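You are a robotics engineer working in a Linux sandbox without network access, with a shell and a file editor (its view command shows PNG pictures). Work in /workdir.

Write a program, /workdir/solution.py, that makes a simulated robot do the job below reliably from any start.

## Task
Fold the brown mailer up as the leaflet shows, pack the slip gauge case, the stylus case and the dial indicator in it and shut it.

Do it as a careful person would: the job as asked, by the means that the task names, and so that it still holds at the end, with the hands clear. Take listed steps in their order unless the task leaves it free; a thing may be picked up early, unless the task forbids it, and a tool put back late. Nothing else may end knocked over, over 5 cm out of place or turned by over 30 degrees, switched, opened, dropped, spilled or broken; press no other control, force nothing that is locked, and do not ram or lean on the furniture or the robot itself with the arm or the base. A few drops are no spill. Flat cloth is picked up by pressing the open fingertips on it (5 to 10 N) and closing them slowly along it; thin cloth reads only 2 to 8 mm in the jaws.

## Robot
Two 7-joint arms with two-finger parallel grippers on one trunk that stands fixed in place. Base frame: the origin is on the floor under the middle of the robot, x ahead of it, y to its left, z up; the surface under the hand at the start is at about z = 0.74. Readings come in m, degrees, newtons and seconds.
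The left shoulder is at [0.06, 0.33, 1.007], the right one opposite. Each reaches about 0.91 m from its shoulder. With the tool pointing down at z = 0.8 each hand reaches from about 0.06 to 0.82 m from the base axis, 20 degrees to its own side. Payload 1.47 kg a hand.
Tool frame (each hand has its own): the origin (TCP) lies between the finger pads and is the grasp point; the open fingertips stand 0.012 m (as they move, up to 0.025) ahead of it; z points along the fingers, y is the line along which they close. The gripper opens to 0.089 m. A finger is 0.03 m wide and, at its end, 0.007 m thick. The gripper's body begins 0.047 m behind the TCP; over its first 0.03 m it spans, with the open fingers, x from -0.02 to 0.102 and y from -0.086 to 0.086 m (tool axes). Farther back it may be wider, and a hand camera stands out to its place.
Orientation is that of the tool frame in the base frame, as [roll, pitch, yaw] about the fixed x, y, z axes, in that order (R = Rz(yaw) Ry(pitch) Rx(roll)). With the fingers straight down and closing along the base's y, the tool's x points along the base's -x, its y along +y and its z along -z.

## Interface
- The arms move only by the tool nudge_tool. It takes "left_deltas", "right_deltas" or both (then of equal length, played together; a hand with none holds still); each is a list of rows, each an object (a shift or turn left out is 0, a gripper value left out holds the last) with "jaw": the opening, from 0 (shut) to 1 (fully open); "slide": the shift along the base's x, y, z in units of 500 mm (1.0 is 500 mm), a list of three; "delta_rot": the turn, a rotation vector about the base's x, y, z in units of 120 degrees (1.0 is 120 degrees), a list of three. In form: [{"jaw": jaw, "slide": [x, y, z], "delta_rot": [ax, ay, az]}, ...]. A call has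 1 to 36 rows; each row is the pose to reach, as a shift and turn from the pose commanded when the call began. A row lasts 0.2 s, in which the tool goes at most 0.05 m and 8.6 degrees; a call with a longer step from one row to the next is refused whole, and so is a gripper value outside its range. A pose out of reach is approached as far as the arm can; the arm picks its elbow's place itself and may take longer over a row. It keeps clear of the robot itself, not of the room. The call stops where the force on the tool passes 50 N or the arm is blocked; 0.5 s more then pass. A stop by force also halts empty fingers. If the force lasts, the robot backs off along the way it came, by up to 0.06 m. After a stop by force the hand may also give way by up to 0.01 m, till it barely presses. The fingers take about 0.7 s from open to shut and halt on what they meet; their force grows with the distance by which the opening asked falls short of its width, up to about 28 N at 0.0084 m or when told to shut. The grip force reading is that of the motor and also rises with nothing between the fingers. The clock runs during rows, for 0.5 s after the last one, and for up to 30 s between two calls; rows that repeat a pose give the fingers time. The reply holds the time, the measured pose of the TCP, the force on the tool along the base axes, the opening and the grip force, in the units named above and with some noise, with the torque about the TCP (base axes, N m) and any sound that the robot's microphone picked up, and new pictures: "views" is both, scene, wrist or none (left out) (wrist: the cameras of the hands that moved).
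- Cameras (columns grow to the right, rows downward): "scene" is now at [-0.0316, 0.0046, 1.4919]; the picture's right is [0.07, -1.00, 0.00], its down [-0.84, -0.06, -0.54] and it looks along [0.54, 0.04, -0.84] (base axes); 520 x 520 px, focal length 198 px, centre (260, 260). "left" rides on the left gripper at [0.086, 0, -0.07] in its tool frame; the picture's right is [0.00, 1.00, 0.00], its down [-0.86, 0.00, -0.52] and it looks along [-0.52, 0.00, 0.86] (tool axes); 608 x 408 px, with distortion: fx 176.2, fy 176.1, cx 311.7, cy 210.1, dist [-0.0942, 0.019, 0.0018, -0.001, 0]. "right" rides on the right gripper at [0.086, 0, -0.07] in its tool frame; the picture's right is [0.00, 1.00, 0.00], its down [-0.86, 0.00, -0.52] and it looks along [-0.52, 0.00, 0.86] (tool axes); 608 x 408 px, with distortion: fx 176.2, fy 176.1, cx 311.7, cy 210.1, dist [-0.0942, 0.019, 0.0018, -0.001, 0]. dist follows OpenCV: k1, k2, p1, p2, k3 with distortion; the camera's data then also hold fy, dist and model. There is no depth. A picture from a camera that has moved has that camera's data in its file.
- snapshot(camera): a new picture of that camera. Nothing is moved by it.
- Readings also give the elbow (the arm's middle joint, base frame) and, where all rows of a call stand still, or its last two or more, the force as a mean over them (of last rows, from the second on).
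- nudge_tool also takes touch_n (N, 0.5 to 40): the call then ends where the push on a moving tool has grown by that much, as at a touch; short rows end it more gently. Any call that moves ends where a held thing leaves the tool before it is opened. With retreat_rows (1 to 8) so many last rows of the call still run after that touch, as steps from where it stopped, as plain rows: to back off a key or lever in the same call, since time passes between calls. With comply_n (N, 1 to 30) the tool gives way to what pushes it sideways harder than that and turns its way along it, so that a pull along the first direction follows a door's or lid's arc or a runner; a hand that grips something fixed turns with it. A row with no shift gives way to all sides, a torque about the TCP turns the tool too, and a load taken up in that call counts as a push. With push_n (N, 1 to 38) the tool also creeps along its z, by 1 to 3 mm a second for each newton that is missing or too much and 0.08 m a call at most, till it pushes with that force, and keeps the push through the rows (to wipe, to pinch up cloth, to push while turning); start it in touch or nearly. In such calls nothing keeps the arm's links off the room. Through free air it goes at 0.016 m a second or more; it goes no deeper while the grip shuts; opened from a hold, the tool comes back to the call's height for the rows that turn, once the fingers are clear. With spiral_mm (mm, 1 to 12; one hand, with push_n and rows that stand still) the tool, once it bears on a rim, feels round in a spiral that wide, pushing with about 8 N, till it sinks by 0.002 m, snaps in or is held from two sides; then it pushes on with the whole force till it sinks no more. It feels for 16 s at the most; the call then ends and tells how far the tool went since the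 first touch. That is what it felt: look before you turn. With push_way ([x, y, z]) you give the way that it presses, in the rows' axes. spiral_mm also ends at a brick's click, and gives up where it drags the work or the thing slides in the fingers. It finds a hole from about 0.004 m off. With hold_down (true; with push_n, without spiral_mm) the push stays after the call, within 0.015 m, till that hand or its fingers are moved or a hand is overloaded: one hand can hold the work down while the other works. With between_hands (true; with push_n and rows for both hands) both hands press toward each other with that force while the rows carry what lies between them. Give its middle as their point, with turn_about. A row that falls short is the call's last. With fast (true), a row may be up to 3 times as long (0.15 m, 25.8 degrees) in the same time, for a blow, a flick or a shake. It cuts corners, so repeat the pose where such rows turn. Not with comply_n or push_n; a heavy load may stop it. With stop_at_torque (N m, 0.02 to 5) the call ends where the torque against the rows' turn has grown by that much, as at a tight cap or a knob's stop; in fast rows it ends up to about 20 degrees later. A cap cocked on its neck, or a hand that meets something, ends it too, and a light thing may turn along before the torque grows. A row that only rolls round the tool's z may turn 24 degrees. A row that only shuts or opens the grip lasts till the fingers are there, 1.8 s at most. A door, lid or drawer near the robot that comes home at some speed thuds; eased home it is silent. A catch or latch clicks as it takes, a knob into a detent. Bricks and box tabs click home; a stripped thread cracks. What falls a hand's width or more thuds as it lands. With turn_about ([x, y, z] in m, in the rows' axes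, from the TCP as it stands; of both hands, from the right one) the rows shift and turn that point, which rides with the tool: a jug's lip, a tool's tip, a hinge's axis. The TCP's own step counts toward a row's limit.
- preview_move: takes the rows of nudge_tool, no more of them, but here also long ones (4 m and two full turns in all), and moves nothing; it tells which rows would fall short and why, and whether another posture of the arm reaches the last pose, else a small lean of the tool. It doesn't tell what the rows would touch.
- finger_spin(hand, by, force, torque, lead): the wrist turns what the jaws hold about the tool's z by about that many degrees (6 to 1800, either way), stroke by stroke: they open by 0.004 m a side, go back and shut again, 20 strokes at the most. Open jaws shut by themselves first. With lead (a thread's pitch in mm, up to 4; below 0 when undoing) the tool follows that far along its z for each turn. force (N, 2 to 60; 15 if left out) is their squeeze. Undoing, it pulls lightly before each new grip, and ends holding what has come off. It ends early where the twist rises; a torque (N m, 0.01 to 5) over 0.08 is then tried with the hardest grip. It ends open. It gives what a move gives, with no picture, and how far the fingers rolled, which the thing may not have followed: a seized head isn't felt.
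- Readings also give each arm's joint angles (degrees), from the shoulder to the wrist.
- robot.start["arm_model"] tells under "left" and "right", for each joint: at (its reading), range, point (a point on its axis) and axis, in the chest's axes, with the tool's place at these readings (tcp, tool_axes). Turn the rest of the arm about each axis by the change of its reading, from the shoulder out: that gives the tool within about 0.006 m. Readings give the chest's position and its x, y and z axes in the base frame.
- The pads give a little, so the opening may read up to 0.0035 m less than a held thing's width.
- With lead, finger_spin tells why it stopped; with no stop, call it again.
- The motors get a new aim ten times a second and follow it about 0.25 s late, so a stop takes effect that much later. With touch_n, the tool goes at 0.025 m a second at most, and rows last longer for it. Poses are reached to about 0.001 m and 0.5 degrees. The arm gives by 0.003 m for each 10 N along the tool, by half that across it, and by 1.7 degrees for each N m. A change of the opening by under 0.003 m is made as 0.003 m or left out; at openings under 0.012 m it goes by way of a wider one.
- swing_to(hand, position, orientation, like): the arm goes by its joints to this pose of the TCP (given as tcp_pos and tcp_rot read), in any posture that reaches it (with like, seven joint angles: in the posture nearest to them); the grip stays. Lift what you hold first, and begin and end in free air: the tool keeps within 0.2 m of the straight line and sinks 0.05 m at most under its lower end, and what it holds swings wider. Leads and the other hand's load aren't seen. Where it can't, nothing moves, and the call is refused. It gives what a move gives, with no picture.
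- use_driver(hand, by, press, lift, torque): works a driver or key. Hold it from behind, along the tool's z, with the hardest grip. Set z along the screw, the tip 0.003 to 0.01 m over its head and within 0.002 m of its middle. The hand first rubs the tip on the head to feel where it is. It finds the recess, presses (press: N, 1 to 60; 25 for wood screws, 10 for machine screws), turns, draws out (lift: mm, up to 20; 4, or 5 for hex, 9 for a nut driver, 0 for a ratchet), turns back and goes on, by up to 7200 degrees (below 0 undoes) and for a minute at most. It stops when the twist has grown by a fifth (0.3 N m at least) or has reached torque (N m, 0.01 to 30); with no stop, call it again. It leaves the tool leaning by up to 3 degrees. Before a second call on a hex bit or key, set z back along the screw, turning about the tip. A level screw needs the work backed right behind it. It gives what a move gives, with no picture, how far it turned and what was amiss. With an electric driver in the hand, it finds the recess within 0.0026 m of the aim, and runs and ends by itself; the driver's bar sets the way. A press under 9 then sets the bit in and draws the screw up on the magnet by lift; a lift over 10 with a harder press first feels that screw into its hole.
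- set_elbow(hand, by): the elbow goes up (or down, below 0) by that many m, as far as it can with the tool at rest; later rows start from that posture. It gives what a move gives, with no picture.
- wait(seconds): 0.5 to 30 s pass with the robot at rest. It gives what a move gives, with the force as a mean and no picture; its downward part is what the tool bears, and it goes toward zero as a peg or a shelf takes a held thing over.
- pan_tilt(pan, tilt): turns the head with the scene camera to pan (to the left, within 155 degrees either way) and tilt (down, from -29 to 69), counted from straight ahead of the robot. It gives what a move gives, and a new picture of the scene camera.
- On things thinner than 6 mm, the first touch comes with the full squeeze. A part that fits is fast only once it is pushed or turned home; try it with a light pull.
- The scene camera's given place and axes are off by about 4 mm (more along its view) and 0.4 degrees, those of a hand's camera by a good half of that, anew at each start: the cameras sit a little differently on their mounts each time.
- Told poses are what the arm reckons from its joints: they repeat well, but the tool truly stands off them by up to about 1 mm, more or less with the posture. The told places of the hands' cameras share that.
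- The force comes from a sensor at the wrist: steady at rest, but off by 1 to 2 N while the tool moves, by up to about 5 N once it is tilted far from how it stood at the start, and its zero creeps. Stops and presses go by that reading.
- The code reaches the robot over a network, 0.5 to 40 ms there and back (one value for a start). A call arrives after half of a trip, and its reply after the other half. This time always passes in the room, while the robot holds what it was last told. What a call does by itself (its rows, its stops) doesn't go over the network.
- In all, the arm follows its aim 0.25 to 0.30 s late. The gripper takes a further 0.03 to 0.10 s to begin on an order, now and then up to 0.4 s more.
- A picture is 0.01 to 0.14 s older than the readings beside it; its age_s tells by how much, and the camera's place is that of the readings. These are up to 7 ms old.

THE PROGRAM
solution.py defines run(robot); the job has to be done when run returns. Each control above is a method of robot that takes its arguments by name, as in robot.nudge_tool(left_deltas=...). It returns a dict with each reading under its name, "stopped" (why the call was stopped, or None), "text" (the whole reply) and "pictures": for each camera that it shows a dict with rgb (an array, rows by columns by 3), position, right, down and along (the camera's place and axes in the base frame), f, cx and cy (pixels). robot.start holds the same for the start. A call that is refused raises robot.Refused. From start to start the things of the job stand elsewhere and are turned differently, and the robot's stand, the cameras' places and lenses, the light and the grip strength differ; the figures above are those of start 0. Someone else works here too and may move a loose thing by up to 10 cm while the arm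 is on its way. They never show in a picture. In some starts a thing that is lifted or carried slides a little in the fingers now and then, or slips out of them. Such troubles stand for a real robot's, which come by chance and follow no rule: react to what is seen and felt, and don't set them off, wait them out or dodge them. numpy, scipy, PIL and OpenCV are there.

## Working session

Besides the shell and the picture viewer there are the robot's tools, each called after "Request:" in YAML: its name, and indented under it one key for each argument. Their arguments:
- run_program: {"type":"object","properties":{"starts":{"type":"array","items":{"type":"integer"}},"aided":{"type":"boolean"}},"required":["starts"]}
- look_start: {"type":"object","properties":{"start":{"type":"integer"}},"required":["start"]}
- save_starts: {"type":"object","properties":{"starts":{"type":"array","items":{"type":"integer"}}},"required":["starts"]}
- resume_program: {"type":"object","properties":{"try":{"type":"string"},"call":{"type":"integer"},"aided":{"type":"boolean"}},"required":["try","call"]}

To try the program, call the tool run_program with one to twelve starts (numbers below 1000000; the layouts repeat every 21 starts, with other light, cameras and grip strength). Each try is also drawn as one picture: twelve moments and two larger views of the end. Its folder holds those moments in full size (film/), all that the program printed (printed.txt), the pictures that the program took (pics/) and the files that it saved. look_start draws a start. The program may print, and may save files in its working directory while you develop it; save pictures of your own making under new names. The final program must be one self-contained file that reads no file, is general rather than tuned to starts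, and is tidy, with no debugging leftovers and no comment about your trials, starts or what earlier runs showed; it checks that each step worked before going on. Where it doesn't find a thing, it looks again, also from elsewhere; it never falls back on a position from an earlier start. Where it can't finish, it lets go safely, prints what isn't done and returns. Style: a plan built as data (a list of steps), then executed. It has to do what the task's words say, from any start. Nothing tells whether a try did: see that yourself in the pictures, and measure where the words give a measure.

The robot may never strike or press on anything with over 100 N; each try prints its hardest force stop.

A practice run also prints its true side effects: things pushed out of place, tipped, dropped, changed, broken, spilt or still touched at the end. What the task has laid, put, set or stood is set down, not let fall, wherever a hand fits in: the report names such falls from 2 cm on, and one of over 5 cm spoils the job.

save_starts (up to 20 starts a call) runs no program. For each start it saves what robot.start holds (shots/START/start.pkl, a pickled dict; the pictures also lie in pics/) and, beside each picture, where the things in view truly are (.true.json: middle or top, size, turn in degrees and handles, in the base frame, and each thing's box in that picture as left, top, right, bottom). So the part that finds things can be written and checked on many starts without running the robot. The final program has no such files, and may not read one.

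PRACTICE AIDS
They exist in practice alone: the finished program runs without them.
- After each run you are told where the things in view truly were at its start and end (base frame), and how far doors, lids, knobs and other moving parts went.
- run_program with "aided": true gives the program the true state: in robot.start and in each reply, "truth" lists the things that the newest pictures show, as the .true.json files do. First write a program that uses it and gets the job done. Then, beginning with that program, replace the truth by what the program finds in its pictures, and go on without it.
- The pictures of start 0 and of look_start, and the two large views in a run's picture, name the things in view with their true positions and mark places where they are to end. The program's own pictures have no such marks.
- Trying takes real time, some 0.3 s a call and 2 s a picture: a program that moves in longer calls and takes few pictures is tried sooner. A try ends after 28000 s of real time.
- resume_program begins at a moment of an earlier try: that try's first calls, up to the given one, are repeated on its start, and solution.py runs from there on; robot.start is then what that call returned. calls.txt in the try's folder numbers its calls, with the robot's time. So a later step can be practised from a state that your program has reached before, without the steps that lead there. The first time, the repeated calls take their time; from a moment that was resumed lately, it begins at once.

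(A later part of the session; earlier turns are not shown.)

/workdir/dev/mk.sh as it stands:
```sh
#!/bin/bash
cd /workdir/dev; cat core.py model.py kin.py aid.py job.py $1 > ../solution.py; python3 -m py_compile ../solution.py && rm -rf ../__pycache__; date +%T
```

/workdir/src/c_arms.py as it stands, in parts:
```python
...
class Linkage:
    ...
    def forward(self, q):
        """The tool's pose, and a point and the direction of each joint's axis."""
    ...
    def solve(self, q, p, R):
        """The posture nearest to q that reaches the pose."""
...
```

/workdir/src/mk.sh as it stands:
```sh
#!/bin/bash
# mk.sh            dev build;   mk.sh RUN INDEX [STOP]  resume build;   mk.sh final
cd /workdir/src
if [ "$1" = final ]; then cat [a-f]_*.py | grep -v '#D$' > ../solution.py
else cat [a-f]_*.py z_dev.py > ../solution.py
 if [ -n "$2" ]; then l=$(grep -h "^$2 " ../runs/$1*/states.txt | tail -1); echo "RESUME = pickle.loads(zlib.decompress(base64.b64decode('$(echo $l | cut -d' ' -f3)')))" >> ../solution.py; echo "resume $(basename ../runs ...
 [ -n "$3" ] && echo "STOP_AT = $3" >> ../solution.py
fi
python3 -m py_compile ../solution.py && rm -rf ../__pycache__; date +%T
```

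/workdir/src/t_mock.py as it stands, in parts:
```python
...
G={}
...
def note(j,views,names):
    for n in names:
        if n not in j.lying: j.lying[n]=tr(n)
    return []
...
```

```bash
cd /workdir/src; sed -n 401,806p e_job.py
```

```text
        def go(first, *legs):
            self.go(hand, *[self.at([s * (EAR_CREASE + out), w * (HALF_Y + 32), MID + (inner + outer) / 2],
                                    turn([1, 0, 0], tipped * (w > 0)) @ R, inner - outer, on) for out, inner, outer, tipped in ramp(first, *legs)])
        go((85, -28, -28, 0), (1, 85, -28, -28, 0), (1, 45, -28, -28, 0), (2, 45, 0, 0, 0), (1, 41, 13, 13, 5), (1, 32, 25, 25, 10),
           (3, 20, 33, 33, 14), (3, 18, 38, -24, 14), (1, 18, 38, -24, 14), (2, -7, 38, -24, 14), (3, -7, 38, -5, 14))
        st(self, 'backed', True)  #D
        go((-7, 38, -5, 14), (2, -25, 36, -4, 12), (6, -25, 3.5, -1.5, 0), (6, -25, 3.5, -1.5, 0))
        st(self, 'squeezed'); dbg(self.arms.opening(hand), self.arms.last[hand + '_gripper_force'])  #D
        felt = self.arms.opening(hand) > 5.6
        go((-25, 3.5, -1.5, 0), (6, -25, 36, -2.5, 5), (2, -7, 38, -4, 10), (2, 30, 38, -7, 10), (2, 85, 38, -7, 0))
        return felt

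    def fold_ears(self, hand):
        """Folds both ears on that side while the other hand holds the front wall upright."""
        self.look(*HANDS, free=['back wall', 'lid'])
        self.go(hand, self.at([SIDE[hand] * 230, -60, 140], from_side(SIDE[hand], 35)))
        self.take_front_wall(OTHER[hand], NEARLY_UPRIGHT)
        for wall in ('front', 'back'):
            ear = f'{hand} {wall} ear'
            require(self.folds[ear] or self.fold_ear(hand, wall), f'the {ear} does not fold')
            self.folds[ear] = 93
        self.go(hand, self.at([SIDE[hand] * 210, -20, 130], from_side(SIDE[hand], 45)))
        self.leave_front_wall(OTHER[hand])

    def square_up(self):
        """Pinches the tips of both left ears, with the walls leaning alike, and pushes them down till the walls stand.

        The walls stop a little short of upright, for the side walls have to pass between them.
        """
        R, arm = from_front(18), 60
        self.folds.update({'front wall': AT_REST, 'back wall': LEANING, 'lid': 3})
        self.look(*HANDS, free=['back wall'])
        self.take_front_wall('right', LEANING)
        self.folds['front wall'] = LEANING
        self.look('left', free=['back wall'])
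        back = self.folds['back wall'] + 0.8
        front = back + 1.5

        def pinch(height, opening):
            return self.at(np.array([-EAR_CREASE, 1, 11 + arm * cos(back)]) - R[:, 2] * height, R, opening)
        self.arms.move({'right': [self.wall_pinch('right', front)], 'left': [pinch(90, 30)]})
        self.go('left', pinch(0, 30))
        st(self, 'astride', True); fine(self)  #D
        self.go('left', pinch(0, 0))
        require(1.5 < self.arms.opening('left') < 8, 'the left ears are not between the fingers')
        self.go('right', *[(None, None, 30)] * 3, self.wall_pinch('right', front, -30, 30))
        lowest = self.tip('left')[2] - arm * (cos((front + back) / 2) - cos(89.5))
        fine(self)  #D
        for push in (self.tip('left')[2] - lowest + 3, *[1.2] * 8):
            self.go('left', self.shifted('left', -push * UP), STAY, step=1.5)
            fine(self)  #D
            if self.tip('left')[2] < lowest + 0.6 or self.arms.force('left')[2] > 28:
                break
        require(self.tip('left')[2] < lowest + 2, 'the ears do not go down')
        self.press('left', 1, rows=8)
        self.folds.update({'front wall': NEARLY_UPRIGHT, 'back wall': NEARLY_UPRIGHT})
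        fine(self)  #D
        self.look('right', free=['back wall'])
        require(self.folds['back wall'] > 84, 'the walls do not come upright')
        self.recentre('left')

    # -------- the side walls

    def side_pinch(self, hand, x, z, lean, opening):
        """The point that puts the inner fingertip x out from the middle and z up."""
        s = SIDE[hand]
        R = aim([-s * sin(lean), 0, -cos(lean)], [0, -1, 0])
        return self.at([s * (x + opening / 2 * cos(lean)), -25, z - opening / 2 * sin(lean)], R, opening)

    def roll_side(self, hand):
        """Raises the side wall, rolls it over the ears and snaps it in, while the other hand holds the box."""
        holder = OTHER[hand]

        def pinch(*values):
            return self.side_pinch(hand, *values)

        def rising(angle, r=116):
            return pinch(HALF_X + r * cos(angle) + 7 * sin(angle), MID + r * sin(angle) - 7 * cos(angle), np.interp(angle, (6, 25), (42, 60)), 0)

        def rolling(angle, opening=None):
            reach = np.interp(angle, (110, 150), (38, 47))
            crease, r = (HALF_X, reach + 6.7) if angle < 90 else (91.6, reach)
            x, z = crease - r * sin(angle) + MID * cos(angle), MID + WALL + r * cos(angle) + MID * sin(angle)
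            lean = np.interp(angle, (0, 90, 130, 155), (60, 45, 20, -3))
            return pinch(x, z, lean, opening or max(np.interp(angle, (0, 60, 70), (60, 66, 0)), (100.3 - x) / cos(lean)))

        def closing(x, z, lean):
            return pinch(x, z, lean, (100.3 - 38 * sin(lean) - x) / cos(lean))
        self.arms.swing(hand, 'elbow out', pinch(255, 70, 40, 0)[1])
        self.go(hand, pinch(265, 150, 40, 0), pinch(255, 50, 40, 0), pinch(250, 8, 40, 0))
        st(self, 'beside', True)  #D
        level = (*self.arms.goal[holder], None)
        self.go(holder, self.tilted(holder, 9))
        self.go(hand, pinch(218, 6, 40, 0), pinch(214, 20, 42, 0))
        self.go(holder, level)
        st(self, 'level')  #D
        self.go(hand, *[rising(angle) for angle in np.linspace(14, 50, 5)], *[rising(*row) for row in ramp((50, 116), (5, 90, 110))])
        st(self, 'risen', True)  #D
        self.go(hand, *[rolling(0, opening) for opening in range(10, 61, 10)], *[rolling(angle) for angle in np.linspace(10, 110, 15)])
        st(self, 'roll110')  #D
        self.go(hand, *[rolling(angle) for angle in np.linspace(117, 155, 7)], closing(66, 17, -5), closing(61, 8, -8))
        st(self, 'deep', True)  #D
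        self.go(hand, *[closing(*row) for row in ramp((61, 8, -8), (4, 73, 8.5, -8), (6, 83, 9.5, -5), (4, 91, 10, 0))], *[(None, None, 0)] * 2)
        st(self, 'closed')  #D
        require(6 < self.arms.opening(hand) < 14, f'the {hand} wall does not fold down inside')
        self.folds.update({'front wall': UPRIGHT, 'back wall': UPRIGHT, f'{hand} outer wall': 90, f'{hand} wall top': 93, f'{hand} inner wall': 86})

    def seat_tabs(self, hand):
        """Presses on top of the side wall till its tabs click home."""
        s, R = SIDE[hand], from_front(0)
        self.go(hand, *[(None, None, 26)] * 2, self.at([s * 95, -20, 85], R, 26))
        for y, force in ((-20, 24), (15, 30), (-30, 30)):
            self.go(hand, self.at([s * 95, y, 85], R), STAY, self.at([s * 95, y, 72], R))
            self.press(hand, force, rows=6)
            st(self, 'pressed')  #D
            self.lift(hand, by=35)
            if self.arms.clicks >= 2 * sum(self.folds[f'{side} outer wall'] > 0 for side in HANDS):
                return
        raise Trouble(f'the tabs of the {hand} wall do not click home')

    def take_side(self, hand):
        self.go(hand, self.side_pinch(hand, 82, 90, 0, 26), self.side_pinch(hand, 82, 35, 0, 26), (None, None, 0))
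        st(self, 'side held', True)  #D
        require(6 < self.arms.opening(hand) < 14, f'the {hand} wall is not between the fingers')

    def leave_side(self, hand):
        self.go(hand, *[(None, None, 24)] * 2, self.shifted(hand, [0, -25 * (self.tip(hand)[2] < 20), 85]))

    # -------- packing

    def grip(self, name, place, lean, above=0, opening=0):
        """The point for a grip across the thing, as it lies at that place, with the camera opposite its x."""
        R = turn(UP, place[2]) @ aim([sin(lean), 0, -cos(lean)], [-1, 0, 0])
        return np.array([*place[:2], TABLE + 2.4 + 15 * abs(sin(lean)) + above]) + R[:, 2] * (2 - tips_ahead(ITEMS[name].width)), R, opening

    def pick(self, name, outward=False):
        """Takes the thing from the table, with the fingers leaning as for packing or else outward, for a longer reach.

        Gives the hand, whether the thing's x points to the camera, and the lean.
        """
        item = ITEMS[name]
        wide = min(FULL, item.width + 26)
        for _ in range(6):
            place = self.lying[name]
            hand, arm = self.hand_for(place), self.from_shoulder(place)
            s, heading = SIDE[hand], np.degrees(np.arctan2(arm[1], arm[0]))
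            yaw = heading - s * (110 + wrapped(-s * (place[2] - heading) - 110, 180))
            lean = np.interp(length(arm), (600, 700), (5, 18)) * cos(yaw - heading) if outward else PACKING_LEAN
            hover = self.arms.within(hand, place, 690)
            self.go(hand, *self.detour(hand, self.grip(name, (*hover, yaw), lean, 70, FULL)), STAY)
            seen = fit_item(self.eyes.views(hand), item, place)
            dbg('  hover', name, place.round(), None if seen is None else seen.round(1), truth_item(self, name), self.arms.joints(hand).round())  #D
            if seen is None:
                self.seek(name)
                continue
            self.lying[name] = seen
            yaw += wrapped(seen[2] - yaw, 180)
            if length(seen[:2] - place[:2]) > 25 or -s * (yaw - heading) < 10:
                continue
            above, near, lowest = (self.grip(name, (*seen[:2], yaw), lean, height, wide) for height in (40, 17, 0))
            self.go(hand, above, near)
            if self.go(hand, lowest, touch_n=4, step=5):
                self.go(hand, (None, None, 0))
                st(self, 'gripped')  #D
                if abs(self.arms.opening(hand) - item.width) < 6:
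                    self.arms.carried = {hand: name}
                    return hand, abs(wrapped(seen[2] - yaw)) > 90, lean
            self.go(hand, *[(None, None, wide)] * 2, self.shifted(hand, 60 * UP))
        raise Trouble(f'the {name} does not come into the fingers')

    def detour(self, hand, point):
        """Points that take the hand high enough over the table, and round the standing lid, to that point."""
        height = max(self.arms.goal[hand][0][2], TABLE + 110)
        points = [self.arms.goal[hand][0]]
        if self.folds['back wall'] and max(points[0][0], point[0][0]) > self.place[0]:
            points.append(carry(lying(self.place), [SIDE[hand] * 280, -30, 0]))
        over = np.array([*point[0][:2], max(point[0][2], TABLE + 110)]), *point[1:]
        return [(np.array([*p[:2], height]), None, None) for p in points] + self.round_to(hand, over) + [point]

    def round_to(self, hand, point):
        """Points that take the hand to that point, turning the way that keeps the wrist off its stop."""
        p, R = self.arms.goal[hand]
        midway = (np.array([*(p + point[0])[:2] / 2, point[0][2]]), turn(UP, -SIDE[hand] * 100) @ DOWN, None)
        return [midway, point] if length(twist(point[1], R)) > 140 else [point]

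    def set_down(self, hand, name, lowest, slack):
        """Lowers the thing till it bears, and opens the fingers by slack."""
        self.go(hand, lowest, touch_n=3, step=2.5)
        st(self, 'set')  #D
        self.arms.carried = {}
        self.go(hand, *[(None, None, ITEMS[name].width + slack)] * 3)

    def put_in(self, name):
        """Sets the thing down in the middle part of the box, then pushes it aside to leave room for the next."""
        item = ITEMS[name]
        hand, flipped, _ = self.pick(name)
        s, y = SIDE[hand], 4 + (0 if not item.stem else 5 if flipped else -9)

        def held(x, y, above, lean=0):
            p, R, _ = self.grip(name, (*carry(lying(self.place), [x, y, 0])[:2], self.place[2] - SQUARE), PACKING_LEAN, above)
            T = about(p + R[:, 2] * 20, self.axes[:, 1], lean)
            return carry(T, p), T[:3, :3] @ R, None
        self.go(hand, self.shifted(hand, 28 * UP), *self.round_to(hand, held(s * 260, -30, 28)), held(s * 180, -15, 28), held(s * 170, -10, 84),
                held(item.berth, -3, 84, item.lean), held(item.berth, y, 65, item.lean), held(item.berth, y, 26, item.lean), step=30)
        st(self, 'inside', True)  #D
        self.set_down(hand, name, held(item.berth, y, -1, item.lean), 7)
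        self.lying[name] = self.place.copy()
        if item.rest > item.berth:
            R, side = from_front(PACKING_LEAN), item.berth - item.width / 2 - 15
            self.go(hand, self.shifted(hand, 26 * UP), STAY)
            self.go(hand, self.at([side, y, 36], R))
            if self.go(hand, self.at([side, y, 26], R), self.at([side, y, 11], R), touch_n=5, step=5):
                self.go(hand, self.at([item.rest - item.width / 2 - 13, y, 11], R), step=7)
                st(self, 'shoved')  #D
                self.go(hand, self.shifted(hand, [-4, 0, 3]))
        self.go(hand, self.shifted(hand, [0, -15, 90]))

    def draw(self, spot, by):
        """Draws the thing that lies at that spot of the box along under the fingertips, while the other hand holds the box."""
        hand, R = 'right' if spot[0] > 0 else 'left', from_front(5)
        self.go(OTHER[hand], self.aside(OTHER[hand]))
        self.go(hand, self.at([*spot, 100], R), self.at([*spot, 50], R))
        self.go(hand, self.at([*spot, 12], R), touch_n=3, step=2.5)
        shifts = np.linspace(0, 1, 2 + int(length(by) / 4))[1:, None] * [*by, 0]
        self.go(hand, *[STAY] * 2, *[self.shifted(hand, shift) for shift in shifts], push_n=5, push_way=(-UP).tolist())
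        st(self, 'drawn')  #D
        self.lift(hand, by=80)

    def packed(self, name):
        return find_packed(self.look(*HANDS), ITEMS[name], self.place, self.folds)

    def pack(self, name):
        """Puts the thing in the box, unless it has come to lie there, and sees that it leaves room for the flaps."""
        item = ITEMS[name]
        if self.packed(name) is None:
            self.go(OTHER[self.hand_for(self.lying[name])], self.aside(OTHER[self.hand_for(self.lying[name])]))
            self.put_in(name)
        for _ in range(4):
            place = self.packed(name)
            dbg('  packed', name, truth_item(self, name, True))  #D
            require(place is not None, f'the {name} is not in the box')
            corners = item.parts(place)[0][:, :2]
            least, most = CLEAR_OF_FLAPS[0] - corners.min(0), CLEAR_OF_FLAPS[1] - corners.max(0)
            by = np.clip((item.rest, 3) - place[:2], least + 4, most - 4)
            if length(by) < 12 and (least < 0).all() and (most > 0).all():
                return
            self.draw(place[:2], by)
        raise Trouble(f'the {name} does not come to its place in the box')

    # -------- the lid

    def centre_box(self):
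        self.look(*HANDS, free=['lid'])
        if length(self.place[:2] - self.site[:2]) > 15 or abs(self.place[2] - SQUARE) > 4:
            self.take_side('left')
            self.recentre('left')
            self.leave_side('left')
            self.look(*HANDS, free=['lid'])

    def wing_pinch(self, hand, wing, lid, opening, above=0, lead=0):
        s = SIDE[hand]
        on = folded({'back wall': UPRIGHT, 'lid': lid, f'{hand} wing': wing})[f'{hand} wing']
        return self.at([s * (WING_CREASE + 30) + self.slid, LID_CREASE + 80 + above, MID], aim([0, -1, 0], [s * cos(lead), 0, sin(lead)]), opening, on)

    def skew(self, wings):
        """By how much the box has turned while the fingers closed on its wings."""
        place = self.place
        self.folds.update({'left wing': wings, 'right wing': wings})
        self.locate(self.eyes.views(*HANDS), ['lid', 'left wing', 'right wing'])
        skew, self.place = self.place[2] - place[2], place
        dbg('NOTE skew', skew)  #D
        return np.clip(skew, -7, 7)

    def fold_wings(self):
        """Pinches both wings from above, folds them in and tilts the lid by them till they are between the side walls."""
        lead = 50

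        def go(*rows):
            self.arms.move({hand: [self.wing_pinch(hand, *row) for row in rows] for hand in HANDS})
        for _ in range(3):
            self.centre_box()
            lid = self.folds['lid']
            for hand in HANDS:
                self.arms.swing(hand, 'over the wing', self.wing_pinch(hand, 0, lid, 66, 0, lead)[1])
            bite = [(angle, lid, CARD + 1 + 30 * sin(lead - angle) / cos(lead - angle), 0, lead - angle) for angle in np.linspace(0, lead, 9)]
            go((0, lid, 66, 130, lead), (0, lid, 66, 45, lead))
            st(self, 'over', True)  #D
            go((0, lid, 66, 0, lead), (0, lid, 52, 0, lead), *bite[:4])
            st(self, 'bitten', True)  #D
            go(*bite[4:], (lead, lid, 0))
            st(self, 'pinched', True)  #D
            if all(1.5 < self.arms.opening(hand) < 6 for hand in HANDS):
                self.slid = WING_CREASE * sin(self.skew(lead)) / sin(lead)
                go(*ramp((lead, lid, 0), (2, lead + 5, lid, 0), (5, 96, lid, 0), (3, 96, lid, 0), (4, 96, 28, 0), (2, 91, 42, 0), (2, 91, LID_TILT, 0)))
                st(self, 'tilted', True)  #D
                self.folds.update({'lid': LID_TILT, 'left wing': 89, 'right wing': 89})
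                return
            go(*bite[::-1], (0, lid, 66, 130, lead))
            self.elbows_up()
        raise Trouble('the wings do not come between the fingers')

    def leave_wing(self, hand):
        self.go(hand, *[self.wing_pinch(hand, 89, LID_TILT, 16)] * 3, self.wing_pinch(hand, 89, LID_TILT, 16, 45))
        self.go(hand, self.shifted(hand, [SIDE[hand] * 70, 20, 70]))

    def tuck_pinch(self, lid, tuck, opening, out=0):
        on = folded({'back wall': UPRIGHT, 'lid': lid, 'tuck': tuck})['tuck']
        return self.at([58 + out, TUCK_CREASE + 36, MID], aim([-1, 0, 0], [0, -1, 0]), opening, on)

    def take_tuck(self):
        """The right hand goes from its wing to the tuck flap, so that the lid is held all the time."""
        self.leave_wing('right')
        self.arms.swing('right', 'level', self.tuck_pinch(LID_TILT, 0, 40)[1])
        self.go('right', self.tuck_pinch(LID_TILT, 0, 40, 120), self.tuck_pinch(LID_TILT, 0, 40))
        st(self, 'astride', True)  #D
        self.go('right', self.tuck_pinch(LID_TILT, 0, 0))
        require(1.5 < self.arms.opening('right') < 6, 'the tuck flap is not between the fingers')
        self.leave_wing('left')

    def straddle(self, lid, tuck, on_lid, on_tuck, gap=0, back=0):
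        """The point with one fingertip on the lid and one on the tuck flap, that far from the crease between them."""
        moved = folded({'back wall': UPRIGHT, 'lid': lid, 'tuck': tuck})
        top = carry(moved['lid'], [-25, TUCK_CREASE - on_lid, 0])
        front = carry(moved['tuck'], [-25, TUCK_CREASE + on_tuck, -gap])
        return self.at((top + front) / 2 + np.array([0, -0.3, 1]) * back, aim(np.cross(top - front, [1, 0, 0]), [-1, 0, 0]), length(top - front))

    def fold_tuck(self):
        """The right hand creases the tuck flap and leaves it, with the lid, in the fork of the left hand."""
        lid = LID_TILT
        self.arms.swing('left', 'camera out', self.straddle(lid, 0, 45, 30, 3)[1])
        self.go('left', *[self.straddle(lid, 0, 45, 30, 3, back) for back in (70, 10, 0)])
        st(self, 'straddled', True)  #D
        for angles in ([*np.linspace(8, 88, 11), 88, 88, 88], np.linspace(80, 40, 6)):
            self.arms.move({'right': [self.tuck_pinch(lid, angle, 0) for angle in angles],
                            'left': [self.straddle(lid + 2, angle, 45, 32, 4) for angle in angles]})
            st(self, 'folded', True)  #D
        self.go('right', *[self.tuck_pinch(lid + 1, 40, 24)] * 3)
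        self.go('right', self.tuck_pinch(lid + 1, 40, 24, 70))

    def shut(self):
        """While the right hand holds the box, the left one guides the tuck flap in and presses the lid home."""
        def on_lid(angle, lean, opening):
            tip = carry(folded({'back wall': UPRIGHT, 'lid': angle})['lid'], [-25, TUCK_CREASE - 48, 0])
            return self.at(tip - np.array([0, cos(lean), sin(lean)]) * opening / 2, aim([0, sin(lean), -cos(lean)], [-1, 0, 0]), opening)
        hold = aim([-sin(68), 0, -cos(68)], [0, 1, 0])
        self.go('right', self.at([130, 10, 100], hold), self.at([115, 10, 84], hold), self.at([94.5, 10, 77], hold))
        self.press('right', 15, rows=3, hold_down=True)
        st(self, 'held', True)  #D
        self.go('left', *[self.straddle(*row) for row in ramp((LID_TILT + 2, 40, 45, 32), (10, LID_TILT, 130, 50, 42))])
        st(self, 'tucked', True)  #D
        self.go('left', *[self.straddle(*row) for row in ramp((LID_TILT, 130, 50, 42), (5, 69, 126, 50, 40))])
        st(self, 'entered', True)  #D
        self.go('left', *[on_lid(*row) for row in ramp((70, 25, 44), (2, 70, 18, 64), (4, 73, -10, 70))])
        st(self, 'turned', True)  #D
        self.go('left', *[on_lid(angle, -10, 70) for angle in (78, 83, 88)])
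        self.press('left', 10, rows=15)
        st(self, 'pressed')  #D
        self.lift('right', by=80)
        self.lift('left', by=80)
        self.folds.update({'lid': 91, 'tuck': 89})
        self.arms.move({hand: [self.shifted(hand, [SIDE[hand] * 90, -20, 60]), STAY] for hand in HANDS})
        require(self.locate(self.eyes.views('scene', *HANDS), ['lid']) and self.folds['lid'] > 85, 'the lid does not stay shut')
        st(self, 'end', look=True)  #D

    def let_go(self):
        """Sets down what a hand carries, opens the fingers a little and takes both hands up and out of the way."""
        carried, self.arms.carried = self.arms.carried, {}
        self.arms.sync(*HANDS)
        for hand, name in carried.items():
            self.lying[name] = np.array([*self.arms.goal[hand][0][:2], 0])
            if self.arms.opening(hand) > 10:
                self.go(hand, self.shifted(hand, -max(self.tip(hand)[2] - 3, 0) * UP), touch_n=3, step=5)
        self.arms.move({hand: [(None, None, min(FULL, self.arms.opening(hand) + 16))] * 3 for hand in HANDS})
        for hand in HANDS:
            p, R = self.arms.goal[hand]
            if p[2] < TABLE + 180:
                p = p - 70 * R[:, 2]
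                self.go(hand, (p, None, None), (p + UP * max(0, TABLE + 180 - p[2]), None, None))
        self.arms.sync(*HANDS)


Step = namedtuple('Step', 'words method arguments tries', defaults=((), 1))
PLAN = [
    Step('find the blank and the things to pack', Job.survey, tries=2),
    Step('make room and slide the blank to the work place', Job.make_room, tries=6),
    Step('calibrate the hand cameras', Job.calibrate, tries=3),
    Step('fold the front wall up', Job.raise_front_wall, tries=6),
    Step('fold the back wall up', Job.raise_back_wall, tries=4),
    Step('fold the right ears in', Job.fold_ears, ['right'], tries=3),
    Step('fold the left ears in', Job.fold_ears, ['left'], tries=3),
    Step('set the walls square', Job.square_up, tries=4),
    Step('roll the right wall over its ears', Job.roll_side, ['right']),
    Step('click the right tabs home', Job.seat_tabs, ['right']),
    Step('take hold of the right wall', Job.take_side, ['right']),
    Step('let go of the left ears', Job.leave_side, ['left']),
    Step('roll the left wall over its ears', Job.roll_side, ['left']),
    Step('click the left tabs home', Job.seat_tabs, ['left']),
    Step('let go of the right wall', Job.leave_side, ['right']),
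    Step('bring the elbows up', Job.elbows_up, tries=2),
    *[Step(f'pack the {name}', Job.pack, [name], tries=6) for name in ITEMS],
    Step('fold the wings in', Job.fold_wings),
    Step('take hold of the tuck flap', Job.take_tuck),
    Step('fold the tuck flap', Job.fold_tuck),
    Step('shut the lid', Job.shut),
]
```

```bash
cd /workdir/src; cat f_run.py z_dev.py t_mock.py; cat ../dev/sum.py
```

```text
def perform(job, step):
    """Does the step, letting go and starting afresh after a trouble; tells whether it is done."""
    for attempt in range(step.tries):
        try:
            if attempt:
                job.elbows_up()
            step.method(job, *step.arguments)
            return True
        except (Trouble, job.arms.robot.Refused) as trouble:
            failed(job)  #D
            print(f'Could not {step.words}: {trouble}.')
        try:
            job.let_go()
        except (Trouble, job.arms.robot.Refused) as trouble:
            dbg('FAILED', traceback.format_exc()[-300:])  #D
            print(f'Could not take the hands away: {trouble}.')
    return False


def run(robot):
    job = Job(robot)
    for index, step in enumerate(PLAN):
        if skip(job, index, step.words): continue  #D
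        if not perform(job, step):
            print('Not done:', '; '.join(later.words for later in PLAN[index:]) + '.')
            return
    print('The mailer is folded, packed and shut.')


# ---- development only
import time, pickle, base64, zlib, traceback
np.set_printoptions(precision=2, suppress=True, linewidth=200)
_LOG = open('log.txt', 'w'); _T0 = time.time(); _TRUTH = {}; _CALLS = [0]
RESUME = None
STOP_AT = None
def dbg(*a):
    _LOG.write(' '.join(str(x) for x in a) + '\n'); _LOG.flush()
def _things(rep):
    return {x['name']: x for x in rep.get('truth') or []}
class Spy:
    def __init__(s, robot):
        s._r = robot; s.Refused = robot.Refused; s.start = dict(robot.start); s.truth = _things(robot.start)
        if RESUME: s.start.update(RESUME['model']); _CALLS[0] = RESUME['call']
    def __getattr__(s, name):
        def call(**k):
            _CALLS[0] += 1
            r = getattr(s._r, name)(**k)
            if r.get('truth'): s.truth = _things(r); _TRUTH.update(s.truth)
            if name == 'snapshot' and r.get('truth'): open('truths.txt', 'a').write(repr((_CALLS[0], k['camera'], r['truth'])) + '\n')
            return r
        return call
def truth_item(j, name, inbox=False):
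    t = j.arms.robot.truth.get(name)
    if not t: return None
    c = np.array(t['centre']) * 1000; yaw = t['yaw']
    if ITEMS[name].stem: c = c + [-13 * sin(yaw), 13 * cos(yaw), 0]; yaw -= 90
    if inbox: return carry(np.linalg.inv(lying(j.place)), c).round(), round(wrapped(yaw - j.place[2])), t['tilt']
    return np.array([*c[:2], wrapped(yaw)]).round()
def st(*a, **k):
    try: _st(*a, **k)
    except Exception: dbg('st failed', traceback.format_exc()[-200:])
def _st(j, tag, q=False, look=False):
    a = j.arms; rep = a.last; th = a.robot.truth; m = th.get('brown mailer')
    ab = lambda n: ''.join(w[0] for w in n.split()[2:]) if 'lid' != n[13:] else 'lid'
    f = lambda v, d=0: ','.join(f'{x:.{int(d)}f}' for x in v)
    out = [] if look else [f"{h[0].upper()}({f(j.tip(h))})F({f(j.axes.T @ a.force(h))})w{a.opening(h):.0f}" + (f"q[{f(a.joints(h))}]" if q else '') for h in HANDS]
    if look: out = [f"P({f(j.place, 1)})", ' '.join(f"{k}~{j.folds[k]:.0f}" for k in ('front wall', 'back wall', 'lid') if j.folds[k])]
    box = f"B({f(carry(np.linalg.inv(lying(j.place)), np.array(m['centre']) * 1000), look)};{wrapped(m['yaw'] - j.place[2]):.0f})" + (f"t{m['tilt']}" if m['tilt'] else '') if m else ''
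    known = lambda n, t: abs(t['now'] - j.folds.get(n[13:].replace('lid wing', 'wing').replace('tuck flap', 'tuck'), 0)) < 2.5 and not (look and n[13:] in ('front wall', 'back wall') and t['now'] > 3)
    heard = ' '.join(l for l in rep['text'].split('\n') if l.startswith('heard'))
    dbg(f"{tag} t{rep['t']:.0f}", *out, box, ' '.join(f"{ab(n)}={t['now']:.0f}" for n, t in sorted(th.items()) if 'now' in t and not known(n, t)), heard)
def fine(j, hand='left', names=('front wall', 'back wall')):
    th = j.arms.robot.truth; m = th.get('brown mailer')
    dbg('   fine', j.tip(hand).round(1), (j.axes.T @ j.arms.force(hand)).round(1), round(j.arms.opening(hand), 1), [th.get('brown mailer ' + n, {}).get('now') for n in names], m and carry(np.linalg.inv(lying(j.place)), np.array(m['centre']) * 1000).round(1))
def skip(j, index, words):
    if RESUME and index < RESUME['index']: return True
    if RESUME and index == RESUME['index']:
        s = RESUME['job']
        for k in ('place', 'site', 'folds', 'lying', 'slid'): setattr(j, k, s[k])
        if s['chart']: j.chart = Chart.__new__(Chart); j.chart.__dict__.update(s['chart'])
        j.eyes.casts.update(s['casts']); j.eyes.mounts.update(s['mounts']); j.arms.goal = s['goal']; j.arms.clicks = s['clicks']; j.arms.last = {**s['last'], **j.arms.last}
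    if STOP_AT is not None and index >= STOP_AT: return True
    s = {k: getattr(j, k) for k in ('place', 'site', 'folds', 'lying', 'slid')}
    s.update(chart=j.chart and j.chart.__dict__, casts=j.eyes.casts, mounts=j.eyes.mounts, goal=j.arms.goal, clicks=j.arms.clicks, last={k: v for k, v in j.arms.last.items() if k not in ('pictures', 'truth')})
    state = dict(index=index, call=_CALLS[0], job=s, model={k: j.arms.robot.start[k] for k in ('arm_model', 'chest axes', 'chest position')})
    open('states.txt', 'a').write(f"{index} {_CALLS[0]} {base64.b64encode(zlib.compress(pickle.dumps(state))).decode()}\n")
    dbg(f"== {index} {words} call {_CALLS[0]} t{j.arms.last['t']:.0f} real {time.time() - _T0:.0f}")
    return False
def failed(j):
    dbg('FAILED', traceback.format_exc()[-700:])
    if j.place is not None: st(j, 'failed', True)
    j.eyes.views('scene', *HANDS)
_run = run
def run(robot):
    try: _run(Spy(robot))
    except Exception: dbg(traceback.format_exc()[-1500:]); raise
    dbg('END real', round(time.time() - _T0))
"""kinematic stand-in with stubbed vision: python3 t_mock.py START [v]"""
import sys,pickle,json,os,numpy as np
from scipy.spatial.transform import Rotation
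os.makedirs('/tmp/mock',exist_ok=True); os.chdir('/tmp/mock')
G={}
exec(open('/workdir/solution.py').read(),G)
N=int(sys.argv[1]); V=len(sys.argv)>2
out=[]
class Mock:
    class Refused(Exception): pass
    def __init__(s,n):
        s.start=pickle.load(open(f'/workdir/shots/{n}/start.pkl','rb')); s.th={}
        for c in ('scene','left','right'):
            for x in json.load(open(f'/workdir/shots/{n}/pics/000_{c}.true.json'))['things']: s.th[x['name']]=x
        s.K={h:G['Linkage'](s.start,h) for h in('left','right')}
        s.q={h:np.array(s.start[h+'_joint angles']) for h in s.K}; s.w={h:.0888 for h in s.K}; s.t=0; s.calls=0; s.pics=0; s.step=''; s.seen=set()
    def reply(s):
        r=dict(s.start); r['t']=s.t; r['text']=''; r['stopped']=None; s.calls+=1
        for h in s.K:
            p,R=s.K[h].forward(s.q[h])[:2]
            r[h+'_tcp_pos']=(p/1000).tolist(); r[h+'_tcp_rot']=Rotation.from_matrix(R).as_euler('xyz',degrees=True).tolist()
            r[h+'_joint angles']=s.q[h].round(1).tolist(); r[h+'_gripper_width']=s.w[h] if h not in JOB[0].arms.carried else .05
        return r
    def snapshot(s,camera):
        s.pics+=1; return s.reply()
    def nudge_tool(s,left_deltas=None,right_deltas=None,**k):
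        for h,rows in(('left',left_deltas),('right',right_deltas)):
            if not rows: continue
            p0,R0=s.K[h].forward(s.q[h])[:2]; assert len(rows)<=36
            for r in rows:
                s.q[h],m=s.K[h].solve(s.q[h],p0+np.array(r['slide'])*500,Rotation.from_rotvec(np.radians(np.array(r['delta_rot'])*120)).as_matrix()@R0,20)
                if 'jaw' in r: s.w[h]=r['jaw']*.0888
                mg=np.minimum(s.q[h]-s.K[h].low,s.K[h].high-s.q[h])
                if (mg.min()<1 or m>.01) and (s.step,h,m>.01) not in s.seen: s.seen.add((s.step,h,m>.01)); out.append(f"{'MISS' if m>.01 else 'lim'}:{s.step}{h[0]}q{mg.argmin()+1}"); G['dbg']('LIMIT',h,s.q[h].round(),m)
        s.t+=.2*len(left_deltas or right_deltas)+.5
        return s.reply()
    def wait(s,seconds):
        s.t+=seconds; return s.reply()
    def swing_to(s,hand,position,orientation,like=None):
        s.q[hand]=np.array(like); s.t+=4; return s.reply()
M=Mock(N); JOB=[]
sin,cos=G['sin'],G['cos']
def tr(name):
    t=M.th[name]; T=np.array([*np.array(t['centre'][:2])*1000,t['yaw']])
    return np.array([T[0]-13*sin(T[2]),T[1]+13*cos(T[2]),T[2]-90]) if 'dial' in name else T
J=G['Job']; init=J.__init__
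def _init(j,r): init(j,r); JOB.append(j)
J.__init__=_init
def locate(j,views,free=()):
    if j.place is None: j.place=tr('brown mailer')
    return True
J.locate=locate
def note(j,views,names):
    for n in names:
        if n not in j.lying: j.lying[n]=tr(n)
    return []
J.note_items=note; J.standing_out=lambda *a:False
G['fit_item']=lambda v,i,p:p.copy()
G['Eyes'].calibrate=lambda e,v,p:p
views=G['Eyes'].views
cache={}
def vs(e,*c):
    M.pics+=len(c)
    for k in c:
        if k not in cache: cache[k]=G['View'](M.start['pictures'][k],k,e.casts,e.mounts)
    return [cache[k] for k in c]
G['Eyes'].views=vs
req=G['require']
G['require']=lambda f,c:req(f,c) if 'room' in c or 'table' in c or 'short' in c else None
op=G['Arms'].opening
def opening(a,h):
    w=op(a,h); import inspect; fn=inspect.stack()[1]
    return 3 if fn.function in('take_front_wall','<genexpr>') else fn.frame.f_locals['item'].width if fn.function=='pick' else w
G['Arms'].opening=opening
sk=G['skip']
def skip(j,i,w): M.step=str(i); j.arms.clicks=4; return sk(j,i,w)
G['skip']=skip
for nm in('park','stroke'):
    def wrap(f,nm):
        def g(j,*a):
            r=f(j,*a); out.append('S' if nm=='stroke' else f'{a[0][:4]}{j.lying[a[0]][:2].round().astype(int)}'); return r
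        return g
    setattr(J,nm,wrap(getattr(J,nm),nm))
G['run'](M)
j=JOB[0]
print(N,tr('brown mailer').round(),j.site,j.chart.front,f't{M.t:.0f} c{M.calls} p{M.pics}',*out)
if V: print(open('log.txt').read())
"""sum.py RUN [all|STEP..]: anomalies of each try of a run"""
import sys,glob,re
for d in sorted(glob.glob(f'/workdir/runs/{sys.argv[1]}*')):
    try: L=open(d+'/log.txt').read().split('\n')
    except OSError: continue
    print('##',d.split('/')[-1]); step=''; errs=[]; full=sys.argv[2:]; out=[]; fine=''; tb=False; prev=''
    for l in L:
        l=re.sub(r' [lr][bf]e=(89|90|91)\b','',l); q=re.findall(r'q\[([^]]*)\]',l)
        if l.startswith('=='): step=l.split()[1]; continue
        if 'all' in full or step in full: print(step,l[:210]); continue
        l=re.sub(r'q\[[^]]*\]','',l); show=False
        if l.startswith('FAILED'): tb=True
        if l.startswith('failed'): tb=False; show=True
        if tb: show='Trouble:' in l or 'Error' in l or 'Refused' in l
        if l.startswith('  fit'):
            w=l.split(); show=w[1]=='5' and step not in '01' or step not in '01' and int(w[-2])<4.5*int(w[-1])
        if l.startswith(('looked','calibrated')):
            m=re.search(r'B\(([^,]*),([^,]*),',l); errs.append(f'{m[1]},{m[2]}' if m else '?')
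        if l.startswith('   fine'): fine=re.search(r'\] \S+ (\[[^]]*\])',l)[1]
        if l.startswith(('STOP','  packed','site','END','end','mounts','Traceback','st failed','NOTE')) or 'None' in l and l.startswith(('  hover','  items')): show='left the tool' not in l or step in('1','17','18','19')
        if l.startswith('  astray'):
            v=[float(x) for x in re.search(r'\[([^]]*)\]',l)[1].split()]; show=not(v[2]<-4 and abs(v[0])<5 and abs(v[1])<5)
        if l.startswith(('parked','stroked t')) and step=='1': out.append(l[0])
        F=[[float(x) for x in f.split(',')] for f in re.findall(r'F\(([^)]*)\)',l)]
        if any(max(abs(f[0]),abs(f[1]))>(12 if f[2]>12 or step=='3' else 5) for f in F) or (l.startswith(('over','set ','inside','gripped','shoved')) and step!='3' and any(abs(f[2])>5 for f in F)): show=True
        m=re.search(r'B\(([^,]*),([^,]*),[^;]*;([^)]*)\)',l)
        if m and step not in('0','1') and (max(abs(float(m[1])),abs(float(m[2])))>(12 if step in'34' else 7 if step=='23' else 4) or abs(float(m[3]))>2): show=True
        if l.startswith('roll110') and not re.search(r'[lr]wt=(9\d|10\d)',l): show=True
        if any(abs(float(x.split(',')[6]))>172 or abs(float(x.split(',')[0]))>170 for x in q): l+=' QLIM'; show=True
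        if 'heard' in l and 'click, click' not in l: show=True
        if show: print(step,l[:190])
    print('moves',''.join(out),'walls',fine,'errs',' '.join(errs))
```

```bash
cd /workdir/src; python3 - <<'E'
s=open('t_mock.py').read()
s=s.replace("""                s.q[h],m=s.K[h].solve(s.q[h],p0+np.array(r['slide'])*500,Rotation.from_rotvec(np.radians(np.array(r['delta_rot'])*120)).as_matrix()@R0,20)
""","""                P,RR=p0+np.array(r['slide'])*500,Rotation.from_rotvec(np.radians(np.array(r['delta_rot'])*120)).as_matrix()@R0
                s.q[h]=s.K[h].solve(s.q[h],P,RR); a,b=s.K[h].forward(s.q[h])[:2]; m=np.linalg.norm([*(a-P)/300,*np.radians(G['twist'](b,RR))])
""")
s=s.replace("def note(j,views,names):","def note(j,views,names,radius=0):")
s=s.replace("G['Eyes'].calibrate=lambda e,v,p:p","""G['Eyes'].calibrate=lambda e,v,p:True
cnt={}
def fp(v,i,b,f):
    cnt[id(i)]=cnt.get(id(i),0)+1
    return None if cnt[id(i)]==1 else np.array([i.rest-(25 if cnt[id(i)]==2 else 0),3,90.])
G['find_packed']=fp""")
open('t_mock.py','w').write(s)
s=open('../dev/sum.py').read()
s=s.replace("('1','17','18','19')","('1','16','17','18')").replace("step=='23'","step=='22'").replace("'site','END','end','mounts',","'site','END','end',")
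open('../dev/sum.py','w').write(s)
E
./mk.sh; nproc; for n in 0 2 4 13; do timeout 280 python3 t_mock.py $n 2>&1 | tail -5 & done; wait
```

```text
14:41:03
2
The mailer is folded, packed and shut.
2 [ 531. -120.  -57.] [495. -10. -90.] 368 t511 c263 p67 styl[ 608 -478] dial[683 442] slip[ 488 -478] S S lim:22lq7
The mailer is folded, packed and shut.
13 [ 443.  -80. -112.] [470. -60. -90.] 324 t506 c259 p65 slip[ 459 -530] styl[ 624 -530] dial[444 400] S lim:16rq7 lim:17rq7 lim:22lq7
The mailer is folded, packed and shut.
4 [517. 112.  45.] [495. -10. -90.] 308 t530 c268 p69 dial[485 456] slip[ 515 -484] styl[ 635 -484] S S S lim:22lq7
The mailer is folded, packed and shut.
0 [456. -12. -80.] [495. -10. -90.] 324 t496 c257 p65 dial[489 454] slip[ 414 -486] styl[ 579 -486] S lim:22lq7
```

Request:
run_program:
  starts: [2,5,9,12,13,14,34,15,16,19]
  aided: true

```text
start 2: the program ran to its end; ended at 570 s after 337 calls; force stops 0; side effects: none; picture: runs/051_start2/film.png
truly, at the start (base frame, m): brown mailer middle [0.531, -0.12, 0.741], turned -57.0 degrees; slip gauge case middle [0.764, -0.301, 0.749], turned 99.0 degrees; brown mailer inside top [0.534, -0.118, 0.743], turned -57.0 degrees; stylus case middle [0.611, -0.393, 0.748], turned 36.0 degrees; dial indicator middle [0.665, 0.35, 0.748], turned -178.0 degrees; brown mailer left inner wall middle [0.421, 0.05, 0.741], turned to 0.0 degrees (shut 90.0, open 0.0); brown mailer left wall top middle [0.44, 0.02, 0.741], turned to 0.0 degrees (shut 90.0, open 0.0); brown mailer left outer wall middle [0.459, -0.01, 0.741], turned to 0.0 degrees (shut 90.0, open 0.0); brown mailer left back ear middle [0.542, 0.033, 0.741], turned to 0.0 degrees (shut 90.0, open 0.0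); brown mailer left front ear middle [0.386, -0.068, 0.741], turned to -0.0 degrees (shut 90.0, open 0.0); brown mailer left lid wing middle [0.627, 0.075, 0.741], turned to 0.0 degrees (shut 90.0, open 0.0); brown mailer back wall middle [0.61, -0.069, 0.741], turned to -0.0 degrees (shut 90.0, open 0.0); brown mailer lid middle [0.687, -0.018, 0.741], turned to -0.0 degrees (shut 90.0, open 0.0); brown mailer front wall middle [0.452, -0.171, 0.741], turned to 0.0 degrees (shut 90.0, open 0.0); brown mailer right front ear middle [0.52, -0.273, 0.741], turned to -0.0 degrees (shut 90.0, open 0.0); brown mailer right outer wall middle [0.602, -0.23, 0.741], turned to 0.0 degrees (shut 90.0, open 0.0)
truly, at the end (base frame, m): brown mailer left wall top middle [0.503, 0.087, 0.806], turned to 92.5 degrees (shut 90.0, open 0.0); brown mailer right wall top middle [0.501, -0.103, 0.806], turned to 91.7 degrees (shut 90.0, open 0.0); brown mailer left lid wing middle [0.503, 0.08, 0.78], turned to 89.1 degrees (shut 90.0, open 0.0); brown mailer left outer wall middle [0.503, 0.091, 0.774], turned to 89.6 degrees (shut 90.0, open 0.0); brown mailer left inner wall middle [0.503, 0.084, 0.774], turned to 86.9 degrees (shut 90.0, open 0.0); brown mailer lid middle [0.502, -0.008, 0.804], turned to 91.0 degrees (shut 90.0, open 0.0); brown mailer right outer wall middle [0.501, -0.106, 0.774], turned to 89.6 degrees (shut 90.0, open 0.0); brown mailer right lid wing middle [0.501, -0.095, 0.78], turned to 89.1 degrees (shut 90.0, open 0.0); brown mailer right inner wall middle [0.501, -0.099, 0.774], turned to 87.7 degrees (shut 90.0, open 0.0); brown mailer front wall middle [0.44, -0.007, 0.774], turned to 89.2 degrees (shut 90.0, open 0.0); brown mailer tuck flap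 middle [0.443, -0.007, 0.773], turned to 88.6 degrees (shut 90.0, open 0.0); brown mailer back wall middle [0.563, -0.009, 0.774], turned to 91.2 degrees (shut 90.0, open 0.0)
truly, parts that move: brown mailer left inner wall turns from 90 (shut) to 0 (open) degrees: 0 at the start, 0 to 106.9 on the way, 86.9 at the end; brown mailer left wall top turns from 90 (shut) to 0 (open) degrees: 0 at the start, -0.7 to 99.2 on the way, 92.5 at the end; brown mailer left outer wall turns from 90 (shut) to 0 (open) degrees: 0 at the start, -0.2 to 90.4 on the way, 89.6 at the end; brown mailer left back ear turns from 90 (shut) to 0 (open) degrees: 0 at the start, -6.6 to 172 on the way, 89.5 at the end; brown mailer left front ear turns from 90 (shut) to 0 (open) degrees: -0 at the start, -0.7 to 172 on the way, 89.5 at the end; brown mailer left lid wing turns from 90 (shut) to 0 (open) degrees: 0 at the start, -4.8 to 90.4 on the way, 89.1 at the end; brown mailer back wall turns from 90 (shut) to 0 (open) degrees: -0 at the start, -0 to 91.2 on the way, 91.2 at the end; brown mailer lid turns from 90 (shut) to 0 (open) degrees: -0 at the start, -3.1 to 91 on the way, 91 at the end
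Could not pack the slip gauge case: the slip gauge case slipped out of the fingers.
The mailer is folded, packed and shut.

start 5: the program ran to its end; ended at 1547 s after 1076 calls; force stops 0; side effects: none; picture: runs/051_start5/film.png
truly, at the start (base frame, m): brown mailer middle [0.533, 0.061, 0.741], turned -72.0 degrees; slip gauge case middle [0.455, -0.161, 0.749], turned -162.0 degrees; brown mailer inside top [0.537, 0.062, 0.743], turned -72.0 degrees; stylus case middle [0.38, -0.051, 0.748], turned -154.0 degrees; dial indicator middle [0.654, 0.423, 0.748], turned 61.0 degrees; brown mailer left inner wall middle [0.47, 0.253, 0.741], turned to 0.0 degrees (shut 90.0, open 0.0); brown mailer left wall top middle [0.481, 0.22, 0.741], turned to 0.0 degrees (shut 90.0, open 0.0); brown mailer left outer wall middle [0.492, 0.186, 0.741], turned to 0.0 degrees (shut 90.0, open 0.0); brown mailer left back ear middle [0.583, 0.206, 0.741], turned to 0.0 degrees (shut 90.0, open 0.0); brown mailer left front ear middle [0.407, 0.149, 0.741], turned to -0.0 degrees (shut 90.0, open 0.0); brown mailer left lid wing middle [0.677, 0.225, 0.741], turned to 0.0 degrees (shut 90.0, open 0.0); brown mailer back wall middle [0.623, 0.09, 0.741], turned to -0.0 degrees (shut 90.0, open 0.0); brown mailer front wall middle [0.444, 0.032, 0.741], turned to 0.0 degrees (shut 90.0, open 0.0); brown mailer right front ear middle [0.483, -0.084, 0.741], turned to -0.0 degrees (shut 90.0, open 0.0); brown mailer lid middle [0.71, 0.119, 0.741], turned to -0.0 degrees (shut 90.0, open 0.0); brown mailer right outer wall middle [0.574, -0.063, 0.741], turned to 0.0 degrees (shut 90.0, open 0.0)
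truly, at the end (base frame, m): brown mailer middle [0.533, 0.061, 0.741], turned -72.0 degrees; slip gauge case middle [0.468, -0.482, 0.749], turned -55.0 degrees; brown mailer inside top [0.537, 0.062, 0.743], turned -72.0 degrees; stylus case middle [0.59, -0.483, 0.748], turned -56.0 degrees; dial indicator middle [0.675, 0.436, 0.748], turned -34.0 degrees; leaflet middle [0.898, 0.534, 0.873], turned -88.0 degrees; brown mailer left lid wing middle [0.677, 0.225, 0.741], turned to 0.0 degrees (shut 90.0, open 0.0); brown mailer left back ear middle [0.583, 0.206, 0.741], turned to 0.0 degrees (shut 90.0, open 0.0); brown mailer left inner wall middle [0.47, 0.253, 0.741], turned to 0.0 degrees (shut 90.0, open 0.0); brown mailer left wall top middle [0.481, 0.22, 0.741], turned to 0.0 degrees (shut 90.0, open 0.0); brown mailer left outer wall middle [0.492, 0.186, 0.741], turned to 0.0 degrees (shut 90.0, open 0.0); brown mailer right front ear middle [0.483, -0.084, 0.741], turned to -0.0 degrees (shut 90.0, open 0.0); brown mailer tuck flap middle [0.795, 0.147, 0.741], turned to -0.0 degrees (shut 90.0, open 0.0); brown mailer lid middle [0.71, 0.119, 0.741], turned to -0.0 degrees (shut 90.0, open 0.0); brown mailer right inner wall middle [0.596, -0.131, 0.741], turned to 0.0 degrees (shut 90.0, open 0.0); brown mailer right wall top middle [0.585, -0.097, 0.741], turned to 0.0 degrees (shut 90.0, open 0.0)
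truly, parts that move: brown mailer left inner wall turns from 90 (shut) to 0 (open) degrees: 0 at the start, 0 to 0 on the way, 0 at the end; brown mailer left wall top turns from 90 (shut) to 0 (open) degrees: 0 at the start, 0 to 0 on the way, 0 at the end; brown mailer left outer wall turns from 90 (shut) to 0 (open) degrees: 0 at the start, 0 to 0 on the way, 0 at the end; brown mailer left back ear turns from 90 (shut) to 0 (open) degrees: 0 at the start, 0 to 0 on the way, 0 at the end; brown mailer left front ear turns from 90 (shut) to 0 (open) degrees: -0 at the start, -0 to -0 on the way, -0 at the end; brown mailer left lid wing turns from 90 (shut) to 0 (open) degrees: 0 at the start, 0 to 0 on the way, 0 at the end; brown mailer back wall turns from 90 (shut) to 0 (open) degrees: -0 at the start, -0 to -0 on the way, -0 at the end; brown mailer front wall turns from 90 (shut) to 0 (open) degrees: 0 at the start, 0 to 0 on the way, 0 at the end
Could not make room and slide the blank to the work place: the left hand fell short by 25 mm and 5 degrees.
Could not take the hands away: the left hand fell short by 88 mm and 0 degrees.
Could not make room and slide the blank to the work place: the left hand fell short by 22 mm and 0 degrees.
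Could not make room and slide the blank to the work place: the blank does not come to the work place.
Could not make room and slide the blank to the work place: the left hand fell short by 26 mm and 2 degrees.
Could not take the hands away: the left hand fell short by 27 mm and 0 degrees.
Could not make room and slide the blank to the work place: the left hand fell short by 84 mm and 0 degrees.
Could not make room and slide the blank to the work place: the blank does not come to the work place.
Not done: make room and slide the blank to the work place; calibrate the hand cameras; fold the front wall up; fold the back wall up; fold the right ears in; fold the left ears in; set the walls square; roll the right wall over its ears; click the right tabs home; take hold of the right wall; let go of the left ears; roll the left wall over its ears; click the left tabs home; let go of the right wall; bring the elbows up; pack the slip gauge case; pack the stylus case; pack the dial indicator; fold the wings in; take hold of the tuck flap; fold the tuck flap; shut the lid.

start 9: the program ran to its end; ended at 529 s after 351 calls; force stops 0; side effects: slip gauge case was let fall 4 cm into its place; picture: runs/051_start9/film.png
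truly, at the start (base frame, m): brown mailer middle [0.468, -0.032, 0.741], turned -106.0 degrees; slip gauge case middle [0.486, -0.341, 0.749], turned -47.0 degrees; brown mailer inside top [0.472, -0.033, 0.743], turned -106.0 degrees; stylus case middle [0.707, -0.271, 0.748], turned -86.0 degrees; dial indicator middle [0.556, 0.395, 0.748], turned 161.0 degrees; brown mailer right inner wall middle [0.412, -0.226, 0.741], turned to 0.0 degrees (shut 90.0, open 0.0); brown mailer right wall top middle [0.422, -0.192, 0.741], turned to 0.0 degrees (shut 90.0, open 0.0); brown mailer right back ear middle [0.523, -0.175, 0.741], turned to 0.0 degrees (shut 90.0, open 0.0); brown mailer right outer wall middle [0.432, -0.158, 0.741], turned to 0.0 degrees (shut 90.0, open 0.0); brown mailer right lid wing middle [0.617, -0.191, 0.741], turned to 0.0 degrees (shut 90.0, open 0.0); brown mailer left front ear middle [0.413, 0.112, 0.741], turned to -0.0 degrees (shut 90.0, open 0.0); brown mailer left wall top middle [0.515, 0.128, 0.741], turned to 0.0 degrees (shut 90.0, open 0.0); brown mailer left inner wall middle [0.525, 0.162, 0.741], turned to 0.0 degrees (shut 90.0, open 0.0); brown mailer left outer wall middle [0.505, 0.094, 0.741], turned to 0.0 degrees (shut 90.0, open 0.0); brown mailer right front ear middle [0.345, -0.124, 0.741], turned to -0.0 degrees (shut 90.0, open 0.0); brown mailer front wall middle [0.378, -0.006, 0.741], turned to 0.0 degrees (shut 90.0, open 0.0)
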